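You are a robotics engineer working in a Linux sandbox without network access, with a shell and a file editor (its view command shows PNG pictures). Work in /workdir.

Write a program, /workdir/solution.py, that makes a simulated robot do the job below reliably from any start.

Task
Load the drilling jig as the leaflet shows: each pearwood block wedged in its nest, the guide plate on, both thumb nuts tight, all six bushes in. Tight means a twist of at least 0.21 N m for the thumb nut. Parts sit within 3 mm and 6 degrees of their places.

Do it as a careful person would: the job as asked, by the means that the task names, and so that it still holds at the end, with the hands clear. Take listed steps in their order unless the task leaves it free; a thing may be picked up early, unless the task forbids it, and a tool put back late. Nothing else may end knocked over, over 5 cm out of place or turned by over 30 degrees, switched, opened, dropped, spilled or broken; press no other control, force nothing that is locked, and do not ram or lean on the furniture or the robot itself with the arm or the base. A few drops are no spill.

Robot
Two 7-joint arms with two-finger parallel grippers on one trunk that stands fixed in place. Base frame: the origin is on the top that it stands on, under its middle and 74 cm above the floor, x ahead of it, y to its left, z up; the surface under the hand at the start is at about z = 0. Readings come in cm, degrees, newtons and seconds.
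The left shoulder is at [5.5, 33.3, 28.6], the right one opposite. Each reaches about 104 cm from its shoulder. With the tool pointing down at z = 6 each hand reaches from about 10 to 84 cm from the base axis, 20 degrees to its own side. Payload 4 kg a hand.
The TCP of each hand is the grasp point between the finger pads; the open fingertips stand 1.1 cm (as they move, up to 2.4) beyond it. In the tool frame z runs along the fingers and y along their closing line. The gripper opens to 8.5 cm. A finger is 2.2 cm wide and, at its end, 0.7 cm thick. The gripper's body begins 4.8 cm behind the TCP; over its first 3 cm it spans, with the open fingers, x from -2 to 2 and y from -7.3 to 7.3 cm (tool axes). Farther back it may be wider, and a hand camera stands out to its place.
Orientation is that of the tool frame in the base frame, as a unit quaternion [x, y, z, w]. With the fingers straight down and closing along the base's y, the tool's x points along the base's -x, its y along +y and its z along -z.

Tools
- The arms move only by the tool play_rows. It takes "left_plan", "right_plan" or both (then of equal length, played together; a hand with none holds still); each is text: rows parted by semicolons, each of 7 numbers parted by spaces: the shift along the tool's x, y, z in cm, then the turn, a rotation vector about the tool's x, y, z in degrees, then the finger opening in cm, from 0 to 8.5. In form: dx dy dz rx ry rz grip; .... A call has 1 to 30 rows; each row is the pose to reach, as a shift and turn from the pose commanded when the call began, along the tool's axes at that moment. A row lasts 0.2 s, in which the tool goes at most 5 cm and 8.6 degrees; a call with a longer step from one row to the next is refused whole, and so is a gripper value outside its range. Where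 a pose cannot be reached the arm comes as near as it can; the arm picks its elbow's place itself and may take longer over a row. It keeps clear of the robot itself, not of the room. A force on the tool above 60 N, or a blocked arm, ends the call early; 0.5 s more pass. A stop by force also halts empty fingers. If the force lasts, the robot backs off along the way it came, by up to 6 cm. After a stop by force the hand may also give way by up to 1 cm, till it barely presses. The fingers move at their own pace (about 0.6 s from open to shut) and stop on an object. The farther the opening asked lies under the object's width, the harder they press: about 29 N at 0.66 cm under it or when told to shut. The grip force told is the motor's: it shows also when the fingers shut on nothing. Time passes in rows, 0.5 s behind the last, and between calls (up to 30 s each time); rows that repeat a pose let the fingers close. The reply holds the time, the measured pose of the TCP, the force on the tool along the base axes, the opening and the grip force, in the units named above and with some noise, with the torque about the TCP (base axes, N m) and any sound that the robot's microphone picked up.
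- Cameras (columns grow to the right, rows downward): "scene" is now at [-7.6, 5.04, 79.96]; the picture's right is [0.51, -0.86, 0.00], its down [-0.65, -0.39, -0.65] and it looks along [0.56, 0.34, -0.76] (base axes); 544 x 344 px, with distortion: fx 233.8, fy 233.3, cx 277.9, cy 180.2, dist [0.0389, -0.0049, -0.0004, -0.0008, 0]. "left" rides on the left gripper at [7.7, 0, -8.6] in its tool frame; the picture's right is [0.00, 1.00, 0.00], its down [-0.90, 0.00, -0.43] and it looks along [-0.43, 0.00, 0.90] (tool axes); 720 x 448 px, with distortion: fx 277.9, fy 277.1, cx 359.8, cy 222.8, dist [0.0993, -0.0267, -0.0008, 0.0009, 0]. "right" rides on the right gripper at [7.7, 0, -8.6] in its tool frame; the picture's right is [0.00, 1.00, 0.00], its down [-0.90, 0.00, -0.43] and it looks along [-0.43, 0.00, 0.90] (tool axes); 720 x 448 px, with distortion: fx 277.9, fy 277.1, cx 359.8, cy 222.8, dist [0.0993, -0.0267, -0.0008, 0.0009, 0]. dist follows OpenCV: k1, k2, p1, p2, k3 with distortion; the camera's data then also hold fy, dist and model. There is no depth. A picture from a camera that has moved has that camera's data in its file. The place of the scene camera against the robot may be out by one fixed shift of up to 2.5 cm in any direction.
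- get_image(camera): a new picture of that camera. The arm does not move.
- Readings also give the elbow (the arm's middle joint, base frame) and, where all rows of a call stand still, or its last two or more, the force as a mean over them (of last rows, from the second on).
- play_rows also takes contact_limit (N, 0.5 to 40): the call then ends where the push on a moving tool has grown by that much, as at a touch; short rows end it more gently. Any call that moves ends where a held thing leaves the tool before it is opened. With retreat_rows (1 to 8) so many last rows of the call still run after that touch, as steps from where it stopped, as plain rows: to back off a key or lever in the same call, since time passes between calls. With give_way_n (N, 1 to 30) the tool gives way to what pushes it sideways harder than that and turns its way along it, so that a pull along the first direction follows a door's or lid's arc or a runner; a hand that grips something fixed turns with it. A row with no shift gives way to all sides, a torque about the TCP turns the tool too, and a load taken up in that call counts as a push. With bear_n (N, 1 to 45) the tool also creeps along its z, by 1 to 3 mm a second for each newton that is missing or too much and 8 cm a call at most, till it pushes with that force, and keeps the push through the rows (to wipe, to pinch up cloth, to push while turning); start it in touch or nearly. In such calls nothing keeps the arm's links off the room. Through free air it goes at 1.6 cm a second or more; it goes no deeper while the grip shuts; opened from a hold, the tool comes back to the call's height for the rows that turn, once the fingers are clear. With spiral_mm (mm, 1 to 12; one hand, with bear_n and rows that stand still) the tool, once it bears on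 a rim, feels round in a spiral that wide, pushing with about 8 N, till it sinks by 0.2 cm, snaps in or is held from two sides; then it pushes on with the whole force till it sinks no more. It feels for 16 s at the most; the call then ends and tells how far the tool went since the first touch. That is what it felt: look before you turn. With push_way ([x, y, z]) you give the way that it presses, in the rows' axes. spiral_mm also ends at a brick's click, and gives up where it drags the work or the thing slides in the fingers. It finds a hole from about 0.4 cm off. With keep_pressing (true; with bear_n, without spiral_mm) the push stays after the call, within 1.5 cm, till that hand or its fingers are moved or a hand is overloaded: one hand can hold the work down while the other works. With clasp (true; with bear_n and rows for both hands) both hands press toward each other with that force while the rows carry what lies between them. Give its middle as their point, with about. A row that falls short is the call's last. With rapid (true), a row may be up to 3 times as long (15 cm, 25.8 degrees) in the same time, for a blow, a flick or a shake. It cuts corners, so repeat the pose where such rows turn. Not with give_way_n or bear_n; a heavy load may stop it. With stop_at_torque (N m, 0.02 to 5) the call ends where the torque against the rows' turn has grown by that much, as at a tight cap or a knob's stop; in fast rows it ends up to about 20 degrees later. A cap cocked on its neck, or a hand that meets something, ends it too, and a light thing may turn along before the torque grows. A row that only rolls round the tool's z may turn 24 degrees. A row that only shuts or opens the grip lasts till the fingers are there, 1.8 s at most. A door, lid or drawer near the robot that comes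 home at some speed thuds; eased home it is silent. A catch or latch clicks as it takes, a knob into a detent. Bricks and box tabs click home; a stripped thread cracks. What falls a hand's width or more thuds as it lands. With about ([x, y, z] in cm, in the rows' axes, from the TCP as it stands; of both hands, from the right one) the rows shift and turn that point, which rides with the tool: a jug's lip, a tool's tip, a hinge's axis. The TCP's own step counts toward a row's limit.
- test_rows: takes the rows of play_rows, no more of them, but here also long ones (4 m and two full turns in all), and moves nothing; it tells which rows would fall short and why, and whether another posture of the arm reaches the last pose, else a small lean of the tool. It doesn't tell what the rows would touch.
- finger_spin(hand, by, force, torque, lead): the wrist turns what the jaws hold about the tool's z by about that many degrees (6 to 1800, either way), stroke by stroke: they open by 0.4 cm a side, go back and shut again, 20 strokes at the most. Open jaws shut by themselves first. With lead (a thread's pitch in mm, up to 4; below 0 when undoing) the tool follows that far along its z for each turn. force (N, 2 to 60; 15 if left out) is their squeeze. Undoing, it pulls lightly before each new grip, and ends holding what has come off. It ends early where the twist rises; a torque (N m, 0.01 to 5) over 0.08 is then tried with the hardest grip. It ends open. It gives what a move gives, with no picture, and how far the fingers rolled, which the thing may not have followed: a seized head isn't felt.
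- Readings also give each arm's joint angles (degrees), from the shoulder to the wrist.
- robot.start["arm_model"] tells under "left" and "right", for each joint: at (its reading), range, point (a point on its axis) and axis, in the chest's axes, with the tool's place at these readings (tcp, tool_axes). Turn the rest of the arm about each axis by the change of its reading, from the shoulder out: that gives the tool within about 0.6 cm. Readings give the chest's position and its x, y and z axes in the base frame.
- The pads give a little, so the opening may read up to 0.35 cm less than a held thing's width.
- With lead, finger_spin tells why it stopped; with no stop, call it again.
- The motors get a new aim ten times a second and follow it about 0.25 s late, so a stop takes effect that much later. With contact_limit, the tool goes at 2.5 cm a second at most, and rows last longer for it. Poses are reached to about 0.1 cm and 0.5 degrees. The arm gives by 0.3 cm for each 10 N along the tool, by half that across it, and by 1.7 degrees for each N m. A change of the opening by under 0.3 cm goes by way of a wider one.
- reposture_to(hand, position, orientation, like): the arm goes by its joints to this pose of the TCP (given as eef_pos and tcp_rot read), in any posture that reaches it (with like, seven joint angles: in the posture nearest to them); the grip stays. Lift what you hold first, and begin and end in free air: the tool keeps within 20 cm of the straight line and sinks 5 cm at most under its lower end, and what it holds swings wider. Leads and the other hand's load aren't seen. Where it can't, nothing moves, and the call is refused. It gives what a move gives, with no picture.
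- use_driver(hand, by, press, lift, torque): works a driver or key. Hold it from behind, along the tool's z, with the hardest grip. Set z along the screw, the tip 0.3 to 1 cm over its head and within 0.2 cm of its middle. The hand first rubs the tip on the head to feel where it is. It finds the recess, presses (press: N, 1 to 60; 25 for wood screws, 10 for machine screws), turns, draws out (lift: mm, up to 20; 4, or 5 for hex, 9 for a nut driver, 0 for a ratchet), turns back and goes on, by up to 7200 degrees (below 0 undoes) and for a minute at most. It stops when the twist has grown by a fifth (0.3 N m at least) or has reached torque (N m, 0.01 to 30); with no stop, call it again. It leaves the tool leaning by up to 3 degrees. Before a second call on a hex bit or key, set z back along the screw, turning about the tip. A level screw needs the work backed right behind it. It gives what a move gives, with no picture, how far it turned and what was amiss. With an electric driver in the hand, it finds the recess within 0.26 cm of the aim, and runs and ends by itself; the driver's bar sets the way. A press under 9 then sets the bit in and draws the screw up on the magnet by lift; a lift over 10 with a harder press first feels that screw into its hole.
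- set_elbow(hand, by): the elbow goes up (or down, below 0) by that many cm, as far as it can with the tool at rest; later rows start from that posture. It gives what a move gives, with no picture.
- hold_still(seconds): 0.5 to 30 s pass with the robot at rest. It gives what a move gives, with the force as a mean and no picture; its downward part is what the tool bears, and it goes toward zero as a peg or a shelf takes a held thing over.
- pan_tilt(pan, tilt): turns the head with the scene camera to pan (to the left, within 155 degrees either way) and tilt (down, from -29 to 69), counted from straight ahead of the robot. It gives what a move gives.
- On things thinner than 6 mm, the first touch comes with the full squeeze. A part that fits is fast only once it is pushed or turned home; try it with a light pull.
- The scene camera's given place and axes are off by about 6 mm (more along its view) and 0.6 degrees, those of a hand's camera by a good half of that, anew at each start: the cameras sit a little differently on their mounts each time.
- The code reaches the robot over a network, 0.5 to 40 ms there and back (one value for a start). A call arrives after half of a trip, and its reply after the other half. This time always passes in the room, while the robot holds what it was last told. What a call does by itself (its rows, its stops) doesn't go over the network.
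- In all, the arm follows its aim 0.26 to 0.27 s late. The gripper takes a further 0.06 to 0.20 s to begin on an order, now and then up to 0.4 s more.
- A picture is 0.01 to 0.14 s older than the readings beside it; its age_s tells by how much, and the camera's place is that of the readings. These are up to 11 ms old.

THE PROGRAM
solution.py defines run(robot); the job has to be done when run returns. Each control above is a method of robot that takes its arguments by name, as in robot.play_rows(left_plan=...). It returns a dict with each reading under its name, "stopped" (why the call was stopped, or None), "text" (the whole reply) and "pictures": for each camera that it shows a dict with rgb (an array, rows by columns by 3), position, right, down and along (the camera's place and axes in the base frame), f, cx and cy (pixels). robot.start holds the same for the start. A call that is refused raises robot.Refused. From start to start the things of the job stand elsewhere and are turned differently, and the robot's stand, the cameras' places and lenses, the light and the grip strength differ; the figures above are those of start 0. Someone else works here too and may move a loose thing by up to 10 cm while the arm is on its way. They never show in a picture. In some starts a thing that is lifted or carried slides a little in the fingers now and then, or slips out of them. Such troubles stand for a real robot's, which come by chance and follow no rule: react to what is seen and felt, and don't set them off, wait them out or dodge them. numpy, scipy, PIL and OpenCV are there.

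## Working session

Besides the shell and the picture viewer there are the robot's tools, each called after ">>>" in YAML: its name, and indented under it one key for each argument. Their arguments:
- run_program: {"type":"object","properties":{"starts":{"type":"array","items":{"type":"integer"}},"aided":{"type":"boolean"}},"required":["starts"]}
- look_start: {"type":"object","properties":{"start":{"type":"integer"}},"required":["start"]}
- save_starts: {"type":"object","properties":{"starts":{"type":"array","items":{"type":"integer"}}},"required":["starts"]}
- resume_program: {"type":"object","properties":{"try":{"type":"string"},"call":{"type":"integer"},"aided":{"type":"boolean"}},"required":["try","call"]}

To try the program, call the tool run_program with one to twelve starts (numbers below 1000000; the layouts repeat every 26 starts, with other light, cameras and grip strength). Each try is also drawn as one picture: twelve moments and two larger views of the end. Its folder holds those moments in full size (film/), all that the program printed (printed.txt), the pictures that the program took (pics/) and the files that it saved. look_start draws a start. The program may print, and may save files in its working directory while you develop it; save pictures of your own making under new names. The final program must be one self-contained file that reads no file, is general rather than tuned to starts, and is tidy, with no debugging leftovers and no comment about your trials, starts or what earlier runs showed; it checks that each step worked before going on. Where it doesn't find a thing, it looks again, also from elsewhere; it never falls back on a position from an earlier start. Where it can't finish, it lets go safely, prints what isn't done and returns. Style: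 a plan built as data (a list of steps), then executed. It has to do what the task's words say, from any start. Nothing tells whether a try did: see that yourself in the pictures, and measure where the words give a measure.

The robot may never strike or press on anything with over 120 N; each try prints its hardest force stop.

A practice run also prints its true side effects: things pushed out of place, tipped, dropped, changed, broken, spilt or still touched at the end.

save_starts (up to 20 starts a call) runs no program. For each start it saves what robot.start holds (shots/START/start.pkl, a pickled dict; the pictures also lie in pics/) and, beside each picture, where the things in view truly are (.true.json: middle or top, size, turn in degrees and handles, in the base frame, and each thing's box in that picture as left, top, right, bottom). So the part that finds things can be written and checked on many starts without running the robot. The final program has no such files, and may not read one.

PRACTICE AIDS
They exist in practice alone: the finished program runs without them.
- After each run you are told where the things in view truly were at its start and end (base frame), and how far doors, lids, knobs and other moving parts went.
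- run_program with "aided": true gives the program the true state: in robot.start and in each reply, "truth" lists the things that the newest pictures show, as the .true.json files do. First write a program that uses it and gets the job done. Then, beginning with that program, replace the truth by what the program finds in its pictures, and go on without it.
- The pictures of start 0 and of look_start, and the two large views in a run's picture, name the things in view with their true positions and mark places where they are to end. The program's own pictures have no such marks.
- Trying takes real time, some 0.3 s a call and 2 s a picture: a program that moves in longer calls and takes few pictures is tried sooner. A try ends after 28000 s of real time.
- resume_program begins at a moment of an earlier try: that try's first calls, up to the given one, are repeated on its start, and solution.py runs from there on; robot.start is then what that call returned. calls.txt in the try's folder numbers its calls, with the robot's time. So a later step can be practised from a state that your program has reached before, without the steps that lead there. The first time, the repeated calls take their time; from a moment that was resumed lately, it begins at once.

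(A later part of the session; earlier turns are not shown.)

```bash
cd /workdir; cat src/h_hand.py src/i_job.py
```

```text
# ---------------------------------------------------------------- looking, gripping and carrying

# Poses from which the hand's camera covers the bench: the TCP's bearing and distance from the arm's foot,
# its height, the hand's lean and its roll.
SURVEY = (
    (84, 62, 19, 18, 0), (66, 62, 17, 18, 0), (50, 60, 19, 18, 0), (40, 44, 18, 15, 0), (62, 42, 17, 12, 0),
    (85, 42, 17, 12, 0), (95, 22, 17, -10, 0), (65, 24, 17, 0, 0), (38, 26, 17, 5, 0), (12, 26, 17, 5, 0),
    (-16, 26, 17, 5, 0), (-45, 22, 17, -8, 0), (-55, 18, 17, -20, -80), (-10, 18, 17, -20, -80), (35, 18, 17, -20, -80),
    (70, 18, 17, -20, 80), (20, 18, 17, -20, 80), (-35, 18, 17, -20, 80), (-35, 38, 17, 15, 0), (-18, 46, 19, 22, 0),
    (0, 40, 18, 15, 0), (20, 42, 18, 15, 0),
)
SEEN = 0.25     # the score from which on a part counts as seen
HOVER = 1.5     # how far above its way in a part is held for a last look


class Hand:
    """The arm at work on the bench."""

    def __init__(self, robot):
        self.arm = Arm(robot, 'left')
        self.bench = Bench(self.arm.foot)
        self.load = self.grip = None

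    def body(self, opening):
        """The points of the hand and of what it holds."""
        skins = [hand_skin(round(opening, 1)), hand_skin(round(self.arm.opening, 1))]
        return np.vstack(skins + ([carry(self.grip.held, self.load.shape.skin)] if self.load else []))

    def route(self, A, B, terrain, body):
        """A way from above A to above B that passes over everything."""
        path = self.arm.arc(A, B)
        z = max(terrain.safe_height(T, body) for T in path)
        return [raised(T, max(z - T[2, 3], 0)) for T in path]

    def go(self, path, **options):
        stop = self.arm.play(path, **options)
        self.check_hold()
        distance, turned = apart(self.arm.T, path[-1])
        if stop or distance > 0.7 or turned > 3:
            self.arm.shunned.append(path[-1])
            raise Mishap(stop or 'the arm fell short')

    def travel(self, T, opening=None):
        """Goes straight up, across and straight down to T."""
        arm = self.arm
        path = self.route(arm.T, T, self.bench.terrain(self.load), self.body(opening or arm.opening))
        if path[0][2, 3] > arm.T[2, 3] + 0.3:
            self.go(between(arm.T, path[0], 2.5))
        arm.grip = opening or arm.grip
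        self.go(path[1:])
        if path[-1][2, 3] > T[2, 3] + 0.05:
            self.go(between(arm.T, T, 0.5), contact_limit=8)

    def rise(self):
        terrain = self.bench.terrain(self.load)
        lift = terrain.safe_height(self.arm.T, self.body(self.arm.opening)) - self.arm.T[2, 3]
        if lift > 0:
            self.arm.move(raised(self.arm.T, lift), 1.5)

    # -- looking

    def survey_views(self):
        arm, views = self.arm, []
        for outward, reach, z, lean, roll in SURVEY:
            T = pose(tool_axes(outward, lean, roll), arm.foot + reach * turn(EZ, outward)[:, 0] + z * EZ)
            self.travel(raised(T, max(self.bench.terrain().safe_height(T, hand_skin(8.5)) - z, 0)), 8.5)
            views.append(arm.look())
        return views

    def viewpoints(self, at, distance, terrain, others, twist):
        """Poses round a place from which the camera sees it, each with its merit and the camera's direction."""
        outward, found = bearing(at - self.arm.foot), []
        probes = at + np.array([(0.8, 0, 0.3), (-0.8, 0, 0.3), (0, 0.8, 0.3), (0, -0.8, 0.3), (0, 0, 0.8)])
        near = [thing for thing in others if thing.distance(at[None])[0] < 12]
        for roll in np.arange(-130, 131, 20) + twist:
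            turns = [tool_axes(outward, lean, roll) for lean in (0, 8, -8, 16, -16, -24, -32, -40)]
            poses = np.array([pose(R, at - distance * R[:, 2]) for R in turns])
            for T in poses[np.isfinite(self.arm.comfort(poses))][:1]:
                lift = max(terrain.safe_height(T, hand_skin(8.5)) - T[2, 3], 0)
                eye = carry(raised(T, lift), MOUNT[:3, 3])
                hidden = np.mean(sum(thing.hides(probes, eye, 0) for thing in near) > 0)
                merit = self.arm.comfort(raised(T, lift)[None])[0] - 0.06 * lift - hidden
                found.append((merit, unit(eye - at), raised(T, lift)))
        return [entry for entry in found if np.isfinite(entry[0])]

    def look_at(self, at, count=2, distance=6.5, but=None, twist=0):
        """Pictures of a place from as many sides."""
        def worth(group):
            spread = min((angle(a[1], b[1]) for a, b in itertools.combinations(group, 2)), default=0)
            return np.mean([entry[0] for entry in group]) + min(spread, 50) / 60
        terrain, views = self.bench.terrain(), []
        options = self.viewpoints(at, distance, terrain, self.bench.things(but), twist)
        group = max(itertools.combinations(options, min(count, len(options))), key=worth) if options else ()
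        poses = [entry[2] for entry in group]
        if poses and self.arm.polar(self.arm.T)[5] > 0:
            poses.reverse()
        for T in poses:
            if self.arm.reaches(self.route(self.arm.T, T, terrain, self.body(8.5))):
                self.travel(T, 8.5)
                views.append(self.arm.look())
        if not views:
            raise Mishap('a place cannot be looked at')
        return views

    def inspect(self, part):
        """Takes a close look at a loose part and corrects its pose; returns the pictures, or none if it is not there."""
        others, twist = self.bench.things(part), (0, 7, -7)[part.tries % 3]
        if part.kind == 'plate':
            views = [view for y in (-8, 8) for view in self.look_at(carry(part.T, y * EY), 2, 8, part, twist)]
            seen = Thing('plate', part.T)
            fit(seen, views, others, (8, 5, 3, 2, 1.5, 1.5))
        else:
            views = self.look_at(part.at, 2, but=part, twist=twist)
            seen = identify(part.kind, part.at, views, others, thorough=True)
            if seen is None or seen.score < 1.6 * SEEN or np.linalg.norm(seen.at - part.at) > 0.8:
                at = seen.at if seen and seen.score > 0.6 * SEEN else part.at
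                views += self.look_at(at, 3, but=part, twist=twist + 10)
                seen = identify(part.kind, at, views, others, thorough=True)
        if seen is None or seen.score < SEEN:
            return []
        part.T, part.score = seen.T, seen.score
        return views

    def search(self, kind, near):
        """Looks for a part that is missing: round the place where it was last, and then all over the bench."""
        bench = self.bench
        for whole in ([True] if near is None else [False, True]):
            if whole:
                views, low, high = self.survey_views(), BENCH_LOW, BENCH_HIGH
            else:
                span = 28 if kind == 'plate' else 15
                views, low, high = self.look_at(near * (1, 1, 0), 5, 15), near - span, near + span
            overview = Overview(views, low, high, [kind] if kind in KIT else [])
            if kind == 'plate':
                guesses = bench.find_plate(overview)
            else:
                guesses = bench.find_parts(kind, overview.spots(np.arange(1.2, 8.5, 0.8), 40)[kind], views, 4)
            for guess in guesses:
                if self.inspect(guess) and all(part.distance(guess.at[None])[0] > 0 for part in bench.parts):
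                    bench.parts.append(guess)
                    return guess
                bench.refuted.append(guess.at)
        raise Mishap(f'a {kind} is nowhere to be seen')

    def replace(self, part):
        """Drops a part that is not where it was thought to be from what is known, and looks for it."""
        self.bench.parts.remove(part)
        found = self.search(part.kind, part.at)
        found.tries = part.tries + 1
        return found

    # -- gripping

    def check_hold(self):
        if self.load:
            self.load.T = self.arm.T @ self.grip.held
            if not -0.4 < self.arm.opening - self.grip.width < 0.3:
                raise Mishap(f'the {self.load.kind} is not between the fingers as it should be')

    def plan_grip(self, part, targets, least_room, terrain):
        """The best grip that the arm can really reach, on the way from the part to one of the targets."""
        for _ in range(6):
            grip = choose_grip(self.arm, terrain, part, targets, least_room)
            if grip is None:
                break
            body = hand_skin(round(grip.opening, 1))
            pick, put = part.T @ inverse(grip.held), grip.target @ inverse(grip.held)
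            there = self.route(self.arm.T, pick, terrain, body) + [pick]
            if self.arm.reaches(there) and self.arm.reaches(there + self.route(pick, put, terrain, body) + [put]):
                return grip
        return None

    def pick_up(self, part, grip, views):
        arm, others = self.arm, in_the_way(part.at, views, self.bench.things(part))
        pick = part.T @ inverse(grip.held)
        clear = part.skin()[:, 2].max() - carry(pick, hand_skin(round(grip.opening, 1)))[:, 2].min()
        self.travel(raised(pick, clear + 2), grip.opening)
        view, seen = arm.look(), Thing(part.kind, part.T)
        fit(seen, views + [view], others, (2, 1.5))
        alone = Thing(part.kind, seen.T)
        if fit(alone, [view], others, (2,), FIXED) < 0.6 * SEEN and alone.seen > 25:
            raise Mishap(f'the {part.kind} has moved')
        part.T = shifted(part.T, (seen.at - part.at) * (1, 1, 0))
        pick = part.T @ inverse(grip.held)
        arm.settle(raised(pick, clear + 0.4), 0.06, 0.4)
        self.go(between(arm.T, pick, 0.3), contact_limit=4)
        arm.settle(pick)
        grip.held = shifted(grip.held, (inverse(arm.T) @ part.T - grip.held)[:3, 3] * (1, 0, 1))
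        arm.set_grip(0)
        self.load, self.grip = part, grip
        self.check_hold()
        self.go(between(arm.T, raised(arm.T, 2.5), 0.5), contact_limit=10)

    def look_at_load(self):
        """Finds how the part lies between the fingers."""
        self.grip.held = held_pose(self.load.kind, self.grip.held, self.arm.look().in_tool_frame())
        self.check_hold()

    def hold_over(self, target, height):
        """Brings the part to that height over the target; returns the hand's pose at the target itself."""
        self.travel(raised(target @ inverse(self.grip.held), height + HOVER))
        self.look_at_load()
        return target @ inverse(self.grip.held)

    def let_go(self, by=RELEASE):
        self.load.T = self.arm.T @ self.grip.held
        self.load = None
        self.arm.set_grip(self.arm.opening + by)
        self.arm.move(raised(self.arm.T, 2), 0.5)
        self.rise()

    def set_down(self, target):
        hand = self.hold_over(target, 0)
        self.arm.settle(raised(hand, 0.6), 0.15, 0.5)
        self.arm.move(raised(hand, -0.15), 0.15, contact_limit=2.5)
        self.check_hold()
        if self.arm.T[2, 3] > hand[2, 3] + 1:
            self.bench.refuted.append(target[:3, 3])
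            raise Mishap('something is in the way on the bench')
        self.let_go(1.0)

    def put_aside(self):
        """Sets what the hand holds on a free place, the right way up if that can be done."""
        part, terrain = self.load, self.bench.terrain(self.load)
        self.rise()
        self.look_at_load()
        spots = self.bench.free_spots(part)
        for ups in ([EZ], RESTS[part.kind]):
            _, target = best_target(self.arm, terrain, self.grip.held, self.grip.width, resting_targets(part, spots, ups))
            if target is not None:
                return self.set_down(target)
        depth = part.shape.depth(part.T[:3, :3])
        return self.set_down(pose(part.T[:3, :3], spots[0] + depth * EZ))


# ---------------------------------------------------------------- the job

ATTEMPTS = 10
NUT_LEAD, NUT_TORQUE = 1.25, 0.3
BLOCK_PLAY = 0.45    # a block goes in this far short of its nest's far wall


@dataclass
class Place:
    """Where a part belongs, in the jig's frame, and how it gets there."""
    name: str
    kind: str
    at: tuple
    turns: list          # the ways it may be turned there
    way_in: float        # how far above its place it first meets the jig
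    lean: float          # how far the hand may lean as it puts the part in
    fit_in: callable

    def poses(self, jig):
        return np.array([jig.T @ pose(R, self.at) for R in self.turns])

    def targets(self, jig):
        return Targets(self.poses(jig), np.zeros(len(self.turns)), self.lean, 0.25,
                       off_axis=0.1 if self.kind == 'nut' else np.inf, across=jig.T[:3, 1] * 0.3 * (self.kind == 'block'))

    def ups(self):
        return list(np.unique(np.round([R[2] for R in self.turns]) + 0.0, axis=0))

    def holds(self, part, jig):
        poses = self.poses(jig)
        turned = angle(part.T[:3, 2], EZ) if self.kind in ROUND else min(apart(part.T, T)[1] for T in poses)
        return np.linalg.norm(part.at - poses[0][:3, 3]) < 0.27 and turned < 6


class Job(Hand):
    def __init__(self, robot):
        super().__init__(robot)
        self.robot = robot

    def park_other_hand(self):
        other = Arm(self.robot, 'right')
        other.move(pose(other.T[:3, :3], other.foot + (26, 0, 35)))

    def survey(self):
        bench, views = self.bench, self.survey_views()
        self.arm.camera.bench = np.median(np.vstack([view.rgb[20:240:8, 20:700:8].reshape(-1, 3) for view in views]), 0)
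        bench.find_jig(views)
        bench.take_stock(views)
        close = [view for y in (9, 0, -9) for view in self.look_at(carry(bench.jig.T, (-1, y, 4)), 3, but=bench.jig)]
        fit(bench.jig, close + views[::3], bench.parts, (4, 3, 2, 1.5, 1.5, 1.5), ON_BENCH, calibrate=True)
        for view in views:
            view.update()
        bench.fixtures, bench.parts = [bench.foot, bench.jig], []
        bench.take_stock(views + close[1::3])

    def attempt(self, name, action):
        """Repeats an action until it tells that it is done, and puts things in order after each mishap."""
        for _ in range(ATTEMPTS):
            try:
                self.empty_hand()
                if action():
                    return
            except Mishap as mishap:
                print(f'{name}: {mishap}')
        raise Mishap(f'{name} would not go')

    def empty_hand(self):
        if self.load and -0.4 < self.arm.opening - self.grip.width < 0.3:
            self.put_aside()
        elif self.load and self.arm.opening < 0.3:
            part, self.load = self.load, None
            self.rise()
            self.replace(part)
        elif self.load:
            self.let_go(1.0)
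        self.rise()

    def examine(self, part):
        """The part as it really lies, and close pictures of it."""
        part.tries += 1
        views = self.inspect(part)
        if not views:
            part = self.replace(part)
            views = self.inspect(part)
        if not views:
            raise Mishap(f'the {part.kind} cannot be made out')
        return part, views

    def options(self, part, ups, place):
        """Where a part may go, from the best to the worst: its place, the bench with the right side up,
        the bench half way there, and the bench as it lies."""
        now, spots = part.T[2, :3], self.bench.free_spots(part)
        rests = RESTS[part.kind][:2] + RESTS[part.kind][2::3] if part.kind in ROUND else RESTS[part.kind]
        way = [min(angle(rest, up) for up in ups) for rest in [now] + rests]
        groups = [ups, [rest for rest, left in zip(rests, way[1:]) if 0 < left < way[0] - 30],
                  [rest for rest in rests if angle(rest, now) < 50]]
        options = [resting_targets(part, spots, group) for group in groups if group]
        return ([place.targets(self.bench.jig)] if place else []) + options

    def first_grip(self, part, options, least_room, terrain):
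        for targets in options:
            grip = self.plan_grip(part, targets, least_room, terrain)
            if grip:
                return grip
        return None

    def take(self, part, views, ups, place=None):
        """Picks the part up, or else clears a neighbour out of its way; tells whether it is now held for its place."""
        bench, options = self.bench, self.options(part, ups, place)
        terrain = bench.terrain(part)
        for least_room in (0.2, 0.1, 0):
            grip = self.first_grip(part, options, least_room, terrain)
            if grip:
                self.pick_up(part, grip, views)
                if place and place.holds(Thing(part.kind, grip.target), bench.jig):
                    return True
                self.set_down(grip.target)
                return False
            for other in self.neighbours(part):
                aside = resting_targets(other, bench.free_spots(other), RESTS[other.kind][:1] + [other.T[2, :3]])
                if (any(choose_grip(self.arm, bench.terrain(part, other), part, targets, least_room) for targets in options)
                        and choose_grip(self.arm, bench.terrain(other), other, aside, least_room)):
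                    self.take(*self.examine(other), [EZ] if other.kind != 'block' else [other.T[2, :3]])
                    return False
        raise Mishap(f'there is no room for the fingers round the {part.kind}')

    def neighbours(self, part):
        others = [other for other in self.bench.loose() if other is not part and other.kind != 'plate']
        gaps = [part.distance(other.skin()).min() for other in others]
        return [others[k] for k in np.argsort(gaps)[:3] if gaps[k] < 8]

    def clear_jig(self, places):
        """Moves the parts aside that lie in the way of the work, or that it would shut in."""
        bench = self.bench
        loaded = [Thing(place.kind, place.poses(bench.jig)[0]) for place in places]

        def clear_one():
            for part in bench.loose():
                if part.kind != 'plate' and bench.jig.distance(part.skin()).min() < 4:
                    ups = [part.T[2, :3]] if part.kind == 'block' else [EZ]
                    terrain = bench.terrain(part, *bench.loose('plate'), also=loaded)
                    if not any(choose_grip(self.arm, terrain, part, targets, 0.3) for targets in self.options(part, ups, None)):
                        self.take(*self.examine(part), ups)
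                        return False
            return True
        try:
            self.attempt('clearing the jig', clear_one)
        except Mishap as mishap:
            print(mishap)

    def install(self, place):
        def once():
            parts = self.bench.loose(place.kind) or [self.search(place.kind, None)]
            part = min(parts, key=lambda part: min(angle(part.T[2, :3], up) for up in place.ups())
                       - 20 * (part.tries % 4 > 0) + 200 * (part.tries // 4))
            part, views = self.examine(part)
            if not self.take(part, views, place.ups(), place):
                return False
            place.fit_in(self, self.bring_to(place), place)
            part.place, part.T = place, self.grip.target
            return self.sits(part)
        self.attempt(place.name, once)

    def bring_to(self, place):
        """Holds the part just above its way in; returns the hand's pose for the part in its place."""
        hand = self.hold_over(self.grip.target, place.way_in)
        room = self.bench.terrain(self.load).room(hand, self.grip.width, 0)
        if lean_of(hand) > place.lean + 2 or room < 0:
            raise Mishap(f'the {place.kind} has slid in the fingers')
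        return hand

    def lower(self, hand, place, force, fine=0.25):
        """Lowers the part into its place, feels for the way where it catches, and presses it home."""
        arm = self.arm
        arm.settle(raised(hand, place.way_in + 0.4), degrees=fine)
        arm.move(raised(hand, -0.2), 0.25, contact_limit=3)
        self.check_hold()
        if arm.T[2, 3] > hand[2, 3] + 0.25:
            arm.press(6, spiral_mm=3)
        if arm.T[2, 3] < hand[2, 3] + place.way_in - 0.3:
            arm.press(force)
        self.check_hold()
        if arm.T[2, 3] > hand[2, 3] + 0.3:
            raise Mishap(f'it stands {arm.T[2, 3] - hand[2, 3]:.1f} cm too high')
        arm.move(raised(arm.T, 0.03 * force - 0.06), 0.3)

    def seat_block(self, hand, place):
        far = self.bench.jig.T[:3, 0]
        self.lower(shifted(hand, -BLOCK_PLAY * far), place, 5)
        self.arm.move(shifted(self.arm.T, (BLOCK_PLAY + 0.3) * far), 0.1, contact_limit=5)
        self.let_go()

    def drive_wedge(self, hand, place):
        self.lower(hand, place, 22)
        self.let_go()

    def lay_plate(self, hand, place):
        self.lower(hand, place, 10, fine=0.12)
        self.let_go()

    def push_bush(self, hand, place):
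        self.lower(hand, place, 12)
        self.let_go()

    def tighten_nut(self, hand, place):
        arm = self.arm
        arm.settle(raised(hand, place.way_in + 0.4))
        arm.move(raised(hand, 0.3), 0.25, contact_limit=3)
        arm.press(6, spiral_mm=3)
        self.check_hold()
        part, self.load = self.load, None
        for _ in range(8):
            tight = arm.spin(720, NUT_LEAD, NUT_TORQUE)
            part.T = self.grip.target
            arm.settle(pose(arm.T[:3, :3], hand[:3, 3]), 0.05, 1)
            if tight:
                break
        tight = tight and arm.spin(60, NUT_LEAD, NUT_TORQUE)
        self.rise()
        if not tight:
            raise Mishap('the nut does not come tight')

    def sits(self, part):
        """Looks whether a part is in its place; if it is not, it counts as loose again."""
        place, others, jig = part.place, self.bench.things(part), self.bench.jig
        aims = [carry(part.T, y * EY) for y in (-9, 9)] if part.kind == 'plate' else [part.at + 0.5 * EZ]
        views = []
        for twist in (0, 10):
            views += [view for at in aims for view in self.look_at(at, 2, but=part, twist=twist)]
            seen = Thing(part.kind, part.T)
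            fit(seen, views, others, (3, 2, 1.5, 1.5))
            if seen.score > SEEN and place.holds(seen, jig):
                return True
        print(f'{place.name} is not in its place')
        part.place = None
        return False

    def finish(self):
        self.empty_hand()
        self.arm.move(raised(self.arm.T, max(25 - self.arm.T[2, 3], 0)))


def build_plan():
    """The leaflet's steps in their order, each as its name, an action and the action's arguments."""
    cube = Rotation.create_group('O').as_matrix()
    spins = [turn(EZ, yaw) for yaw in range(0, 360, 15)]
    plate_top = SHOULDER_Z + 1
    blocks, wedges = [], []
    for n, (y, half_width, floor, rim) in enumerate(NESTS, 1):
        on_edge = half_width < 2
        turns = [R for R in cube if abs(R[1 if on_edge else 2, 2]) > 0.5]
        at = (POCKET_X[1] - 2.25, y, floor + (2.25 if on_edge else 1.3))
        blocks.append(Place(f'block {n}', 'block', at, turns, rim - floor, 26, Job.seat_block))
        at = (POCKET_X[0] + 0.525, y, floor + 2)
        wedges.append(Place(f'wedge {n}', 'wedge', at, spins[::12], 5.7 - floor, 42, Job.drive_wedge))
    plate = Place('guide plate', 'plate', (0, 0, plate_top - 0.5), [R for R in cube if abs(R[0, 0] * R[1, 1]) > 0.5],
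                  STUD_TOP - SHOULDER_Z, 26, Job.lay_plate)
    nuts = [Place(f'thumb nut {n}', 'nut', (0, y, plate_top + 0.75), spins, STUD_TOP - plate_top, 3, Job.tighten_nut)
            for n, y in enumerate((STUD_Y, -STUD_Y), 1)]
    bushes = [Place(f'{kind} {n}', kind, (0, y, plate_top + 0.1), spins, 1.0, 12, Job.push_bush)
              for kind, holes in (('small bush', SMALL_HOLES), ('large bush', LARGE_HOLES)) for n, y in enumerate(holes, 1)]
    places = blocks + wedges + [plate] + nuts + bushes
    return ([('parking the right hand', Job.park_other_hand), ('survey', Job.survey),
             ('clearing the jig', Job.clear_jig, blocks + wedges + [plate] + nuts)]
            + [(place.name, Job.install, place) for place in places])


def run(robot):
    job, plan = Job(robot), build_plan()
    for n, (name, action, *arguments) in enumerate(plan):
        try:
            action(job, *arguments)
        except Mishap as mishap:
            print(f'Stopped: {mishap}. Not done: ' + ', '.join(step[0] for step in plan[n:]))
            break
    else:
        print('The jig is loaded.')
    job.finish()
```

```bash
cd /workdir; cat patch.py dev.py t10.py t9.py; cat runs/011_start8/log.txt | cut -c1-220 | tail -120
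```

```text
# ======== development logging ========
import pickle, time, traceback
KIND={'pearwood block':'block','locking wedge':'wedge','small drill bush':'small bush','large drill bush':'large bush','thumb nut':'nut','guide plate':'plate'}
class Rec:
    def __init__(s,robot): s.r=robot;s.start=robot.start;s.Refused=robot.Refused;s.log=[];s.n=0;s.truth=[];s.clock=0;s.pics=0
    def __getattr__(s,name):
        def call(**kw):
            rep=getattr(s.r,name)(**kw);s.n+=1
            s.clock=rep.get('clock',s.clock)
            if rep.get('truth') is not None and name=='get_image': s.truth=rep['truth']
            if name=='get_image': s.pics+=1
            s.log.append((name,kw,{k:({c:{a:b for a,b in p.items() if a!='rgb'} for c,p in v.items()} if k=='pictures' else v) for k,v in rep.items()}))
            return rep
        return call
REC=None;LOG=[];T0=time.time()
def log(*a): LOG.append('c%d p%d t%.0f r%.0f '%(REC.n,REC.pics,REC.clock,time.time()-T0)+' '.join(str(x) for x in a))
def r2(v,n=2): return np.round(v,n).tolist()
def vs(kind,T):
    l=[t for t in REC.truth if KIND.get(t['name'])==kind]
    if not l: return ''
    t=min(l,key=lambda t:np.linalg.norm(T[:3,3]-t['centre']))
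    return 'err %s tilt %.0f/%d'%(r2(T[:3,3]-t['centre']),angle(T[:3,2],EZ),t['tilt'])
def wrap_(cls,name,after,before=None):
    f=getattr(cls,name) if isinstance(cls,type) else cls[name]
    def g(*a,**k):
        if before: before(*a,**k)
        try: out=f(*a,**k)
        except Mishap as m:
            log('  !',name,str(m)[:150]);raise
        if after: after(out,*a,**k)
        return out
    if isinstance(cls,type): setattr(cls,name,g)
    else: cls[name]=g
G=globals()
wrap_(Job,'survey',lambda o,s:[log('mount',r2(s.arm.camera.error[:3]),r2(np.degrees(s.arm.camera.error[3:])),'jig',r2(s.bench.jig.at),r2(bearing(s.bench.jig.T[:2,0])))]+[log(' ',t.kind,r2(t.at,1),'t%.0f'%angle(t.T[:3,2],EZ),r2(t.score)) for t in s.bench.things()[1:]])
wrap_(Job,'install',None,lambda s,p:log('==',p.name))
wrap_(Hand,'inspect',lambda o,s,p:log('inspect',p.kind,len(o),r2(p.at),r2(p.score),vs(p.kind,p.T)))
wrap_(Hand,'search',lambda o,s,k,n:log('found',r2(o.at)),lambda s,k,n:log('search',k,n))
wrap_(Hand,'pick_up',lambda o,s,p,g,v:log('picked',s.arm.opening),lambda s,p,g,v:log('grip',p.kind,'lean %.0f>%.0f'%(lean_of(p.T@inverse(g.held)),lean_of(g.target@inverse(g.held))),'w',r2(g.width),r2(g.opening),'held',r2(g.held[:3,3]),'to',r2(g.target[:3,3],1)))
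_lal=Hand.look_at_load
def lal(s):
    h=s.grip.held;_lal(s)
    log('load',r2((s.grip.held-h)[:3,3]),r2(rotvec(s.grip.held[:3,:3]@h[:3,:3].T),1),vs(s.load.kind,s.load.T))
    HELDS.append((REC.pics,s.load.kind,h,s.arm.opening,s.arm.camera.error.copy(),s.arm.camera.bench))
Hand.look_at_load=lal;HELDS=[]
wrap_(Arm,'press',lambda o,s,f,**k:log('  press',f,k,r2(s.T[:3,3]),s.reply['left_contact_force'],(s.reply['stopped'] or '')[27:90]),lambda s,f,**k:log('  touch',r2(s.T[:3,3])))
wrap_(Arm,'spin',lambda o,s,*a:log('  spin',o,r2(s.T[:3,3]),s.reply.get('fingers rolled'),[l for l in s.reply['text'].split('\n') if 'stop' in l or 'sound' in l or 'hear' in l]))
wrap_(Arm,'reaches',lambda o,s,p:o or log('  unreachable',r2(p[-1][:3,3],1),r2(s.polar(p[-1]),0),REC.log[-1][2]['text'][:200]))
wrap_(Job,'lower',None,lambda s,h,p,*a,**k:log('lower to',r2(h[:3,3])))
wrap_(Place,'holds',lambda o,s,p,j:p.seen and log('sits',o,r2(p.score),p.seen,r2(p.at-s.poses(j)[0][:3,3]),vs(p.kind,p.T)))
wrap_(Hand,'put_aside',None,lambda s:log('put aside'))
wrap_(Hand,'go',None)
wrap_(Job,'attempt',None)
_run=run
def run(robot):
    global REC
    REC=Rec(robot)
    try: _run(REC)
    except Exception: print(traceback.format_exc()[-900:])
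    finally:
        open('log.txt','w').write('\n'.join(LOG)+'\n');pickle.dump((REC.log,HELDS,{k:v for k,v in robot.start.items() if k!='pictures'}),open('rec.pkl','wb'))
        print('calls',REC.n,'pics',REC.pics,'clock %.0f real %.0f'%(REC.clock,time.time()-T0))
import glob,pickle,sys,time,json
exec(''.join(open(f).read() for f in sorted(glob.glob('/workdir/src/[a-z]_*.py'))))
def draw(view,things,k=2,others=True,in_hand=False,crop=None):
    im=cv2.resize(np.clip(view.rgb,0,255).astype('u1')[...,::-1],None,fx=k,fy=k,interpolation=cv2.INTER_CUBIC)
    for t in things:
        p,_=view.edges(t,[o for o in things if o is not t] if others else [],in_hand)
        for u in view.project(carry(t.T,p)):
            cv2.circle(im,tuple(np.round(((u+.5)*k-.5)*8).astype(int)),8,(0,0,255) if t.kind not in('block','nut') else (0,255,0),-1,cv2.LINE_AA,3)
    if crop is not None:
        c,w=crop;u=((view.project(np.array(c,float))+.5)*k).astype(int);im=cv2.copyMakeBorder(im,w,w,w,w,0);u=np.clip(u,0,view.size*k-1);im=im[u[1]:u[1]+2*w,u[0]:u[0]+2*w]
    return im
def tile(ims,n,name='v/a.png'):
    ims=list(ims)+[np.zeros_like(ims[0])]*(-len(ims)%n)
    cv2.imwrite(name,np.vstack([np.hstack(ims[i:i+n]) for i in range(0,len(ims),n)]))

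import os
def load(run,camera=None,opening=8.5):
    camera=camera or Camera();V=[]
    for f in sorted(glob.glob(run+'/pics/*_left.json'))[1:]:
        p=json.load(open(f));p['rgb']=cv2.imread(f[:-4]+'png')[...,::-1];V.append(View(p,opening,camera))
    return V
def truth(run):
    out=[]
    for l in json.load(open(run+'/truth.json')):
        for t in l or []:
            if not any(t['name']==o['name'] and np.linalg.norm(np.subtract(t['centre'],o['centre']))<.5 for o in out): out.append(t)
    return out
def bgr(v): return np.clip(v.rgb,0,255).astype('u1')[...,::-1]

def pic(run,p,opening=8.5,error=None,bench=None):
    f=sorted(glob.glob(run+'/pics/*_left.json'),key=lambda f:int(os.path.basename(f).split('_')[0]))[p]
    d=json.load(open(f));d['rgb']=cv2.imread(f[:-4]+'png')[...,::-1];c=Camera()
    if error is not None:c.error=error
    if bench is not None:c.bench=bench
    return View(d,opening,c)
from dev import *
run=sys.argv[1];L,H,S=pickle.load(open(run+'/rec.pkl','rb'));ims=[]
sel=[int(a) for a in sys.argv[2:]]
for p,kind,h,op,err,bench in H:
    if sel and p not in sel: continue
    v=pic(run,p,op,err,bench).in_tool_frame();t=Thing(kind,h)
    s0=fit(t,[v],(),(2,),FIXED,in_hand=True)
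    fit(t,[v],(),(8,6,4,3,2,1.5),HELD,in_hand=True)
    print(p,kind,'%.2f %.2f'%(s0,t.score),t.seen,(t.T-h)[:3,3].round(2),rotvec(t.T[:3,:3]@h[:3,:3].T).round(1))
    ims.append(draw(v,[Thing(kind,h)],k=2,in_hand=True,crop=(h[:3,3],190)))
tile(ims[:20],5)
from dev import *
class FA(Arm):
    def __init__(s): s.foot=np.array([6,33,0.]);s.shoulder=s.foot+28.6*EZ;s.shunned=[]
J=Job.__new__(Job);J.arm=FA()
places=[s[2] for s in build_plan() if s[1] is Job.install]
for s in sys.argv[1:]:
    F,P,C=pickle.load(open(f'v/bench{s}.pkl','rb'));B=J.bench=Bench(J.arm.foot)
    B.fixtures=[Thing(*f) for f in F];B.parts=[Thing(*p) for p in P];B.clutter=C.astype('f4');B.jig=B.fixtures[1];print('==',s)
    for pl in places:
        part=min(B.loose(pl.kind),key=lambda p:min(angle(p.T[2,:3],u) for u in pl.ups()));t0=time.time()
        T=B.terrain(part);g=None
        for lr in (.2,.1,0):
            for i,t in enumerate(J.options(part,pl.ups(),pl)):
                g=choose_grip(J.arm,T,part,t,lr)
                if g:break
            if g:break
        if g:
            a,b=part.T@inverse(g.held),g.target@inverse(g.held)
            if i or lr<.2 or lean_of(a)>1 or s=='0' or time.time()-t0>3: print(pl.name,part.at.round(1),'t%.0f'%angle(part.T[:3,2],EZ),'opt',i,lr,'lean %.0f>%.0f'%(lean_of(a),lean_of(b)),'w %.1f %.1f'%(g.width,g.opening),g.held[:3,3].round(2),'face %.0f'%bearing(b[:2,0]),'room',T.room(b,g.width+.5,.25),g.target[:3,3].round(1),'%.1fs'%(time.time()-t0))
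        else: print(pl.name,part.at.round(1),'NONE %.1fs'%(time.time()-t0))
        part.place=pl;part.T=pl.poses(B.jig)[0]
c368 p68 t467 r552 picked 2.41
c372 p69 t471 r558 load [0.0, 0.0, 0.0] [0.0, 0.0, 0.0] err [-0.11, 0.05, -0.04] tilt 0/0
c372 p69 t471 r558 put aside
c374 p70 t472 r560 load [0.0, 0.0, 0.0] [0.0, 0.0, 0.0] err [-0.13, 0.09, -0.03] tilt 0/0
c377 p71 t478 r568 load [0.0, 0.0, 0.0] [0.0, 0.0, 0.0] err [-0.04, 0.0, 0.03] tilt 0/0
c389 p73 t492 r584 inspect wedge 2 [27.05, 69.5, 2.0] 0.48 err [-0.05, 0.1, -0.0] tilt 0/0
c391 p73 t492 r593 grip wedge lean 0>0 w 2.4 3.6 held [0.6, -0.0, 3.22] to [30.2, 54.6, 3.2]
c397 p74 t505 r602 picked 2.41
c401 p75 t509 r609 load [0.0, 0.0, 0.0] [0.0, 0.0, 0.0] err [-0.13, 0.07, -0.05] tilt 0/1
c401 p75 t509 r609 lower to [29.65, 54.56, 6.43]
c408 p75 t519 r620   touch [29.64, 54.52, 6.44]
c409 p75 t520 r622   press 22 {} [29.65, 54.52, 6.41] [-4.0, -2.8, 20.8] 
c423 p77 t536 r639 sits True 0.76 115 [-0.02, -0.06, 0.03] err [-0.08, 0.09, 0.03] tilt 1/0
c423 p77 t536 r639 == wedge 2
c429 p79 t544 r648 inspect wedge 2 [39.96, 86.85, 2.0] 0.48 err [-0.04, 0.05, 0.0] tilt 0/0
c431 p79 t544 r649 grip wedge lean 0>0 w 1.0 2.2 held [0.0, 0.0, 3.42] to [30.2, 49.3, 5.1]
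c443 p80 t555 r660 picked 1.02
c445 p80 t560 r666   ! go the wedge is not between the fingers as it should be
c446 p80 t561 r667 search wedge [38.11965106 64.90037191 11.74904182]
c467 p87 t587 r703 inspect wedge 2 [39.56, 73.11, 2.0] 0.57 err [-0.04, 0.11, 0.0] tilt 0/0
c467 p87 t587 r703 found [39.56, 73.11, 2.0]
c473 p89 t594 r712 inspect wedge 2 [39.58, 73.08, 2.0] 0.53 err [-0.02, 0.08, 0.0] tilt 0/0
c475 p89 t594 r713 grip wedge lean 0>0 w 1.0 2.2 held [0.0, 0.0, 3.42] to [30.2, 49.3, 5.1]
c489 p90 t608 r726 picked 0.98
c493 p91 t614 r733 load [0.0, 0.0, 0.0] [0.0, 0.0, 0.0] err [-0.12, 0.06, -0.11] tilt 0/0
c493 p91 t614 r733 lower to [30.24, 49.22, 8.53]
c500 p91 t622 r741   touch [30.19, 49.24, 8.44]
c501 p91 t623 r742   press 22 {} [30.2, 49.26, 8.42] [-3.7, -1.6, 21.5] 
c511 p93 t634 r751 sits True 0.69 187 [0.03, -0.01, 0.05] err [-0.03, 0.04, 0.05] tilt 2/0
c511 p93 t634 r751 == wedge 3
c518 p95 t644 r760 inspect wedge 2 [20.69, 74.71, 2.0] 0.51 err [-0.11, 0.11, 0.0] tilt 0/0
c520 p95 t644 r761 grip wedge lean 0>0 w 1.0 2.2 held [0.0, 0.0, 3.42] to [30.2, 42.9, 5.1]
c537 p96 t661 r773 picked 0.98
c538 p96 t662 r774   ! go the wedge is not between the fingers as it should be
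c539 p96 t664 r775 search wedge [20.71173185 74.66988325 10.70989971]
c560 p103 t689 r804 inspect wedge 2 [20.93, 74.59, 2.0] 0.55 err [-0.07, 0.09, 0.0] tilt 0/0
c560 p103 t689 r804 found [20.93, 74.59, 2.0]
c566 p105 t696 r811 inspect wedge 2 [20.94, 74.57, 2.0] 0.57 err [-0.06, 0.07, 0.0] tilt 0/0
c568 p105 t696 r812 grip wedge lean 0>0 w 1.0 2.2 held [0.0, 0.0, 3.42] to [30.2, 42.9, 5.1]
c581 p106 t710 r824 picked 1.0
c585 p107 t716 r832 load [0.0, 0.0, 0.0] [0.0, 0.0, 0.0] err [-0.03, -0.1, 0.24] tilt 0/0
c585 p107 t716 r832 lower to [30.24, 42.94, 8.62]
c592 p107 t724 r840   touch [30.21, 42.94, 8.92]
c593 p107 t732 r849   press 6 {'spiral_mm': 3} [29.94, 42.75, 8.93] [-0.6, 0.5, 0.5] ): it sank and bears again, or is held from two sides; the comm
c593 p107 t732 r849   touch [29.94, 42.75, 8.93]
c594 p107 t733 r851   press 22 {} [30.08, 42.76, 8.89] [-2.1, -2.6, 21.9] 
c604 p109 t744 r862 sits True 0.65 168 [0.02, -0.03, 0.02] err [-0.04, 0.03, 0.02] tilt 1/0
c604 p109 t744 r862 == wedge 4
c611 p111 t752 r871 inspect wedge 2 [44.77, 57.95, 2.0] 0.52 err [-0.03, 0.05, -0.0] tilt 0/0
c613 p111 t752 r881 grip wedge lean 0>0 w 2.4 3.6 held [0.0, 0.0, 3.22] to [30.2, 37.6, 3.2]
c630 p112 t776 r896 picked 2.37
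c634 p113 t781 r904 load [0.0, 0.0, 0.0] [0.0, 0.0, 0.0] err [-0.05, 0.1, -0.04] tilt 0/1
c634 p113 t781 r904 put aside
c636 p114 t783 r907 load [0.0, 0.0, 0.0] [0.0, 0.0, 0.0] err [-0.08, 0.07, -0.04] tilt 0/1
c640 p115 t790 r916 load [0.0, 0.0, 0.0] [0.0, 0.0, 0.0] err [-0.05, 0.13, -0.02] tilt 0/1
c651 p117 t804 r930 inspect wedge 2 [43.97, 58.06, 2.0] 0.48 err [-0.13, 0.06, 0.0] tilt 0/0
c653 p117 t804 r938 grip wedge lean 0>0 w 2.4 3.6 held [-0.0, 0.0, 3.22] to [30.2, 37.6, 3.2]
c670 p118 t826 r952 picked 2.4
c674 p119 t830 r958 load [0.0, 0.0, 0.0] [0.0, 0.0, 0.0] err [-0.12, 0.11, -0.05] tilt 0/0
c674 p119 t830 r958 put aside
c676 p120 t831 r961 load [0.0, 0.0, 0.0] [0.0, 0.0, 0.0] err [-0.14, 0.11, -0.01] tilt 0/0
c680 p121 t839 r969 load [0.0, 0.0, 0.0] [0.0, 0.0, 0.0] err [-0.11, 0.08, 0.01] tilt 0/0
c692 p123 t853 r983 inspect wedge 2 [44.01, 57.98, 2.0] 0.5 err [-0.09, 0.08, -0.0] tilt 0/0
c694 p123 t853 r991 grip wedge lean 0>0 w 2.4 3.6 held [0.0, 0.0, 3.22] to [30.2, 37.6, 3.2]
c706 p124 t871 r1004 picked 2.4
c710 p125 t877 r1012 load [0.0, 0.0, 0.0] [0.0, 0.0, 0.0] err [-0.07, 0.08, -0.01] tilt 0/1
c710 p125 t877 r1012 put aside
c712 p126 t878 r1014 load [0.0, 0.0, 0.0] [0.0, 0.0, 0.0] err [-0.07, 0.06, -0.09] tilt 0/1
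c716 p127 t885 r1022 load [0.0, 0.0, 0.0] [0.0, 0.0, 0.0] err [-0.13, 0.08, -0.06] tilt 0/0
c727 p129 t898 r1037 inspect wedge 2 [44.02, 58.03, 2.0] 0.5 err [-0.08, 0.03, -0.0] tilt 0/0
c729 p129 t898 r1048 grip wedge lean 0>0 w 2.4 3.6 held [0.0, -0.0, 3.22] to [30.2, 37.6, 3.2]
c740 p130 t917 r1060 picked 2.4
c744 p131 t922 r1068 load [0.0, 0.0, 0.0] [0.0, 0.0, 0.0] err [-0.11, 0.12, -0.05] tilt 0/0
c744 p131 t922 r1068 put aside
c746 p132 t923 r1071 load [0.0, 0.0, 0.0] [0.0, 0.0, 0.0] err [-0.1, 0.02, -0.03] tilt 0/0
c750 p133 t929 r1081 load [0.0, 0.0, 0.0] [0.0, 0.0, 0.0] err [-0.07, 0.03, -0.04] tilt 0/0
c762 p135 t944 r1095 inspect wedge 2 [43.97, 57.98, 2.0] 0.5 err [-0.03, -0.02, -0.0] tilt 0/0
c764 p135 t944 r1102 grip wedge lean 0>0 w 2.4 3.6 held [0.0, 0.0, 3.22] to [30.2, 37.6, 3.2]
c778 p136 t962 r1115 picked 2.4
c782 p137 t967 r1121 load [0.0, 0.0, 0.0] [0.0, 0.0, 0.0] err [-0.07, 0.09, -0.0] tilt 0/1
c782 p137 t967 r1121 put aside
c784 p138 t968 r1124 load [0.0, 0.0, 0.0] [0.0, 0.0, 0.0] err [-0.06, 0.08, -0.08] tilt 0/1
c788 p139 t975 r1131 load [0.0, 0.0, 0.0] [0.0, 0.0, 0.0] err [-0.07, 0.05, -0.02] tilt 0/0
c799 p141 t988 r1148 inspect wedge 2 [44.01, 57.92, 2.0] 0.52 err [-0.09, 0.02, -0.0] tilt 0/0
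c801 p141 t988 r1155 grip wedge lean 0>0 w 2.4 3.6 held [0.0, 0.0, 3.22] to [30.2, 37.6, 3.2]
c817 p142 t1008 r1168 picked 2.42
c821 p143 t1012 r1173 load [0.0, 0.0, 0.0] [0.0, 0.0, 0.0] err [-0.05, 0.04, -0.02] tilt 0/1
c821 p143 t1012 r1173 put aside
c823 p144 t1013 r1175 load [0.0, 0.0, 0.0] [0.0, 0.0, 0.0] err [-0.06, 0.14, -0.01] tilt 0/1
c827 p145 t1020 r1183 load [0.0, 0.0, 0.0] [0.0, 0.0, 0.0] err [-0.1, 0.09, -0.01] tilt 0/1
c838 p147 t1033 r1196 inspect wedge 2 [44.06, 57.99, 2.0] 0.49 err [-0.04, -0.01, 0.0] tilt 0/0
c840 p147 t1033 r1203 grip wedge lean 0>0 w 2.4 3.6 held [0.0, 0.0, 3.22] to [30.2, 37.6, 3.2]
c856 p148 t1054 r1217 picked 2.41
c860 p149 t1058 r1223 load [0.0, 0.0, 0.0] [0.0, 0.0, 0.0] err [-0.07, 0.04, -0.02] tilt 0/1
c860 p149 t1058 r1224 put aside
c862 p150 t1059 r1225 load [0.0, 0.0, 0.0] [0.0, 0.0, 0.0] err [-0.05, 0.03, -0.04] tilt 0/1
c866 p151 t1066 r1233 load [0.0, 0.0, 0.0] [0.0, 0.0, 0.0] err [-0.12, 0.05, 0.04] tilt 0/1
c879 p153 t1080 r1246 inspect wedge 2 [44.06, 58.0, 2.0] 0.5 err [-0.04, 0.0, -0.0] tilt 0/0
c881 p153 t1080 r1251 grip wedge lean 0>0 w 2.4 3.6 held [0.0, -0.0, 3.22] to [30.2, 37.6, 3.2]
c894 p154 t1097 r1260 picked 2.4
c898 p155 t1102 r1266 load [0.0, 0.0, 0.0] [0.0, 0.0, 0.0] err [-0.06, 0.04, -0.06] tilt 0/0
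c898 p155 t1102 r1267 put aside
c900 p156 t1103 r1269 load [0.0, 0.0, 0.0] [0.0, 0.0, 0.0] err [-0.11, 0.13, -0.02] tilt 0/0
c904 p157 t1110 r1276 load [0.0, 0.0, 0.0] [0.0, 0.0, 0.0] err [-0.09, 0.04, -0.01] tilt 0/0
c916 p159 t1124 r1290 inspect wedge 2 [44.04, 57.9, 2.0] 0.52 err [-0.06, 0.1, -0.0] tilt 0/0
c918 p159 t1124 r1298 grip wedge lean 0>0 w 2.4 3.6 held [0.0, 0.0, 3.22] to [30.2, 37.6, 3.2]
c930 p160 t1142 r1308 picked 2.4
c934 p161 t1147 r1313 load [0.0, 0.0, 0.0] [0.0, 0.0, 0.0] err [-0.15, 0.08, 0.0] tilt 0/0
c934 p161 t1147 r1313 put aside
c936 p162 t1148 r1315 load [0.0, 0.0, 0.0] [0.0, 0.0, 0.0] err [-0.15, 0.08, -0.05] tilt 0/0
c940 p163 t1154 r1322 load [0.0, 0.0, 0.0] [0.0, 0.0, 0.0] err [-0.1, 0.03, 0.01] tilt 0/0
c952 p165 t1168 r1334 inspect wedge 2 [44.07, 58.14, 2.0] 0.5 err [-0.03, 0.04, -0.0] tilt 0/0
c954 p165 t1168 r1342 grip wedge lean 0>0 w 2.4 3.6 held [0.0, -0.0, 3.22] to [30.2, 37.6, 3.2]
c971 p166 t1190 r1352 picked 2.4
c975 p167 t1194 r1356 load [0.0, 0.0, 0.0] [0.0, 0.0, 0.0] err [-0.07, 0.06, -0.03] tilt 0/1
c975 p167 t1194 r1356   ! attempt wedge 4 would not go
c975 p167 t1194 r1356   ! install wedge 4 would not go
c975 p167 t1194 r1356 put aside
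c977 p168 t1196 r1358 load [0.0, 0.0, 0.0] [0.0, 0.0, 0.0] err [-0.08, 0.07, -0.02] tilt 0/1
c981 p169 t1202 r1364 load [0.0, 0.0, 0.0] [0.0, 0.0, 0.0] err [-0.08, 0.04, -0.06] tilt 0/1
```

```bash
cd /workdir; ls runs/011_start8 | head -20; ls runs/011_start8/film; ls v; cat tab.py; cat sub.py; ls shots
```

```text
calls.txt
film
film.png
log.txt
pics
printed.txt
rec.pkl
solution.py
00_0s.png
01_40s.png
02_93s.png
03_143s.png
04_204s.png
05_287s.png
06_397s.png
07_551s.png
08_762s.png
09_894s.png
10_1048s.png
11_1211s.png
a.png
b.png
bench0.pkl
bench1.pkl
bench11.pkl
bench12.pkl
bench13.pkl
bench15.pkl
bench19.pkl
bench2.pkl
bench24.pkl
bench8.pkl
blk.png
blk2.png
board.png
jig.png
jig2.png
jig3.png
jig4.png
jig5.png
leaf.png
leaf2.png
leaf3.png
leaf4.png
leaf5.png
plate.png
import json,pickle,sys
for s in range(28):
    t=json.load(open(f'shots/{s}/pics/000_scene.true.json'))['things']
    st=pickle.load(open(f'shots/{s}/start.pkl','rb'))
    print('==',s,st['left_eef_pos'],st['right_eef_pos'],st['head pan, tilt'], st['chest position'])
    d={}
    for x in t: d.setdefault(x['name'],[]).append(x)
    for n,l in d.items():
        print('  ',n[:11].ljust(11),' | '.join(f"{x['centre'][0]:.1f},{x['centre'][1]:.1f},{x['centre'][2]:.1f} y{x['yaw']:.0f} t{x['tilt']}" for x in l), set(tuple(x['size']) for x in l) if s<2 or 1 else '')
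def sub(f,a,b,n=1):
    f='/workdir/src/'+f if '/' not in f else f
    s=open(f).read(); assert a in s,(f,a); open(f,'w').write(s.replace(a,b,n))
0
1
10
11
12
13
14
15
16
17
18
19
2
20
21
22
23
24
25
26
27
3
4
5
6
7
8
9
```

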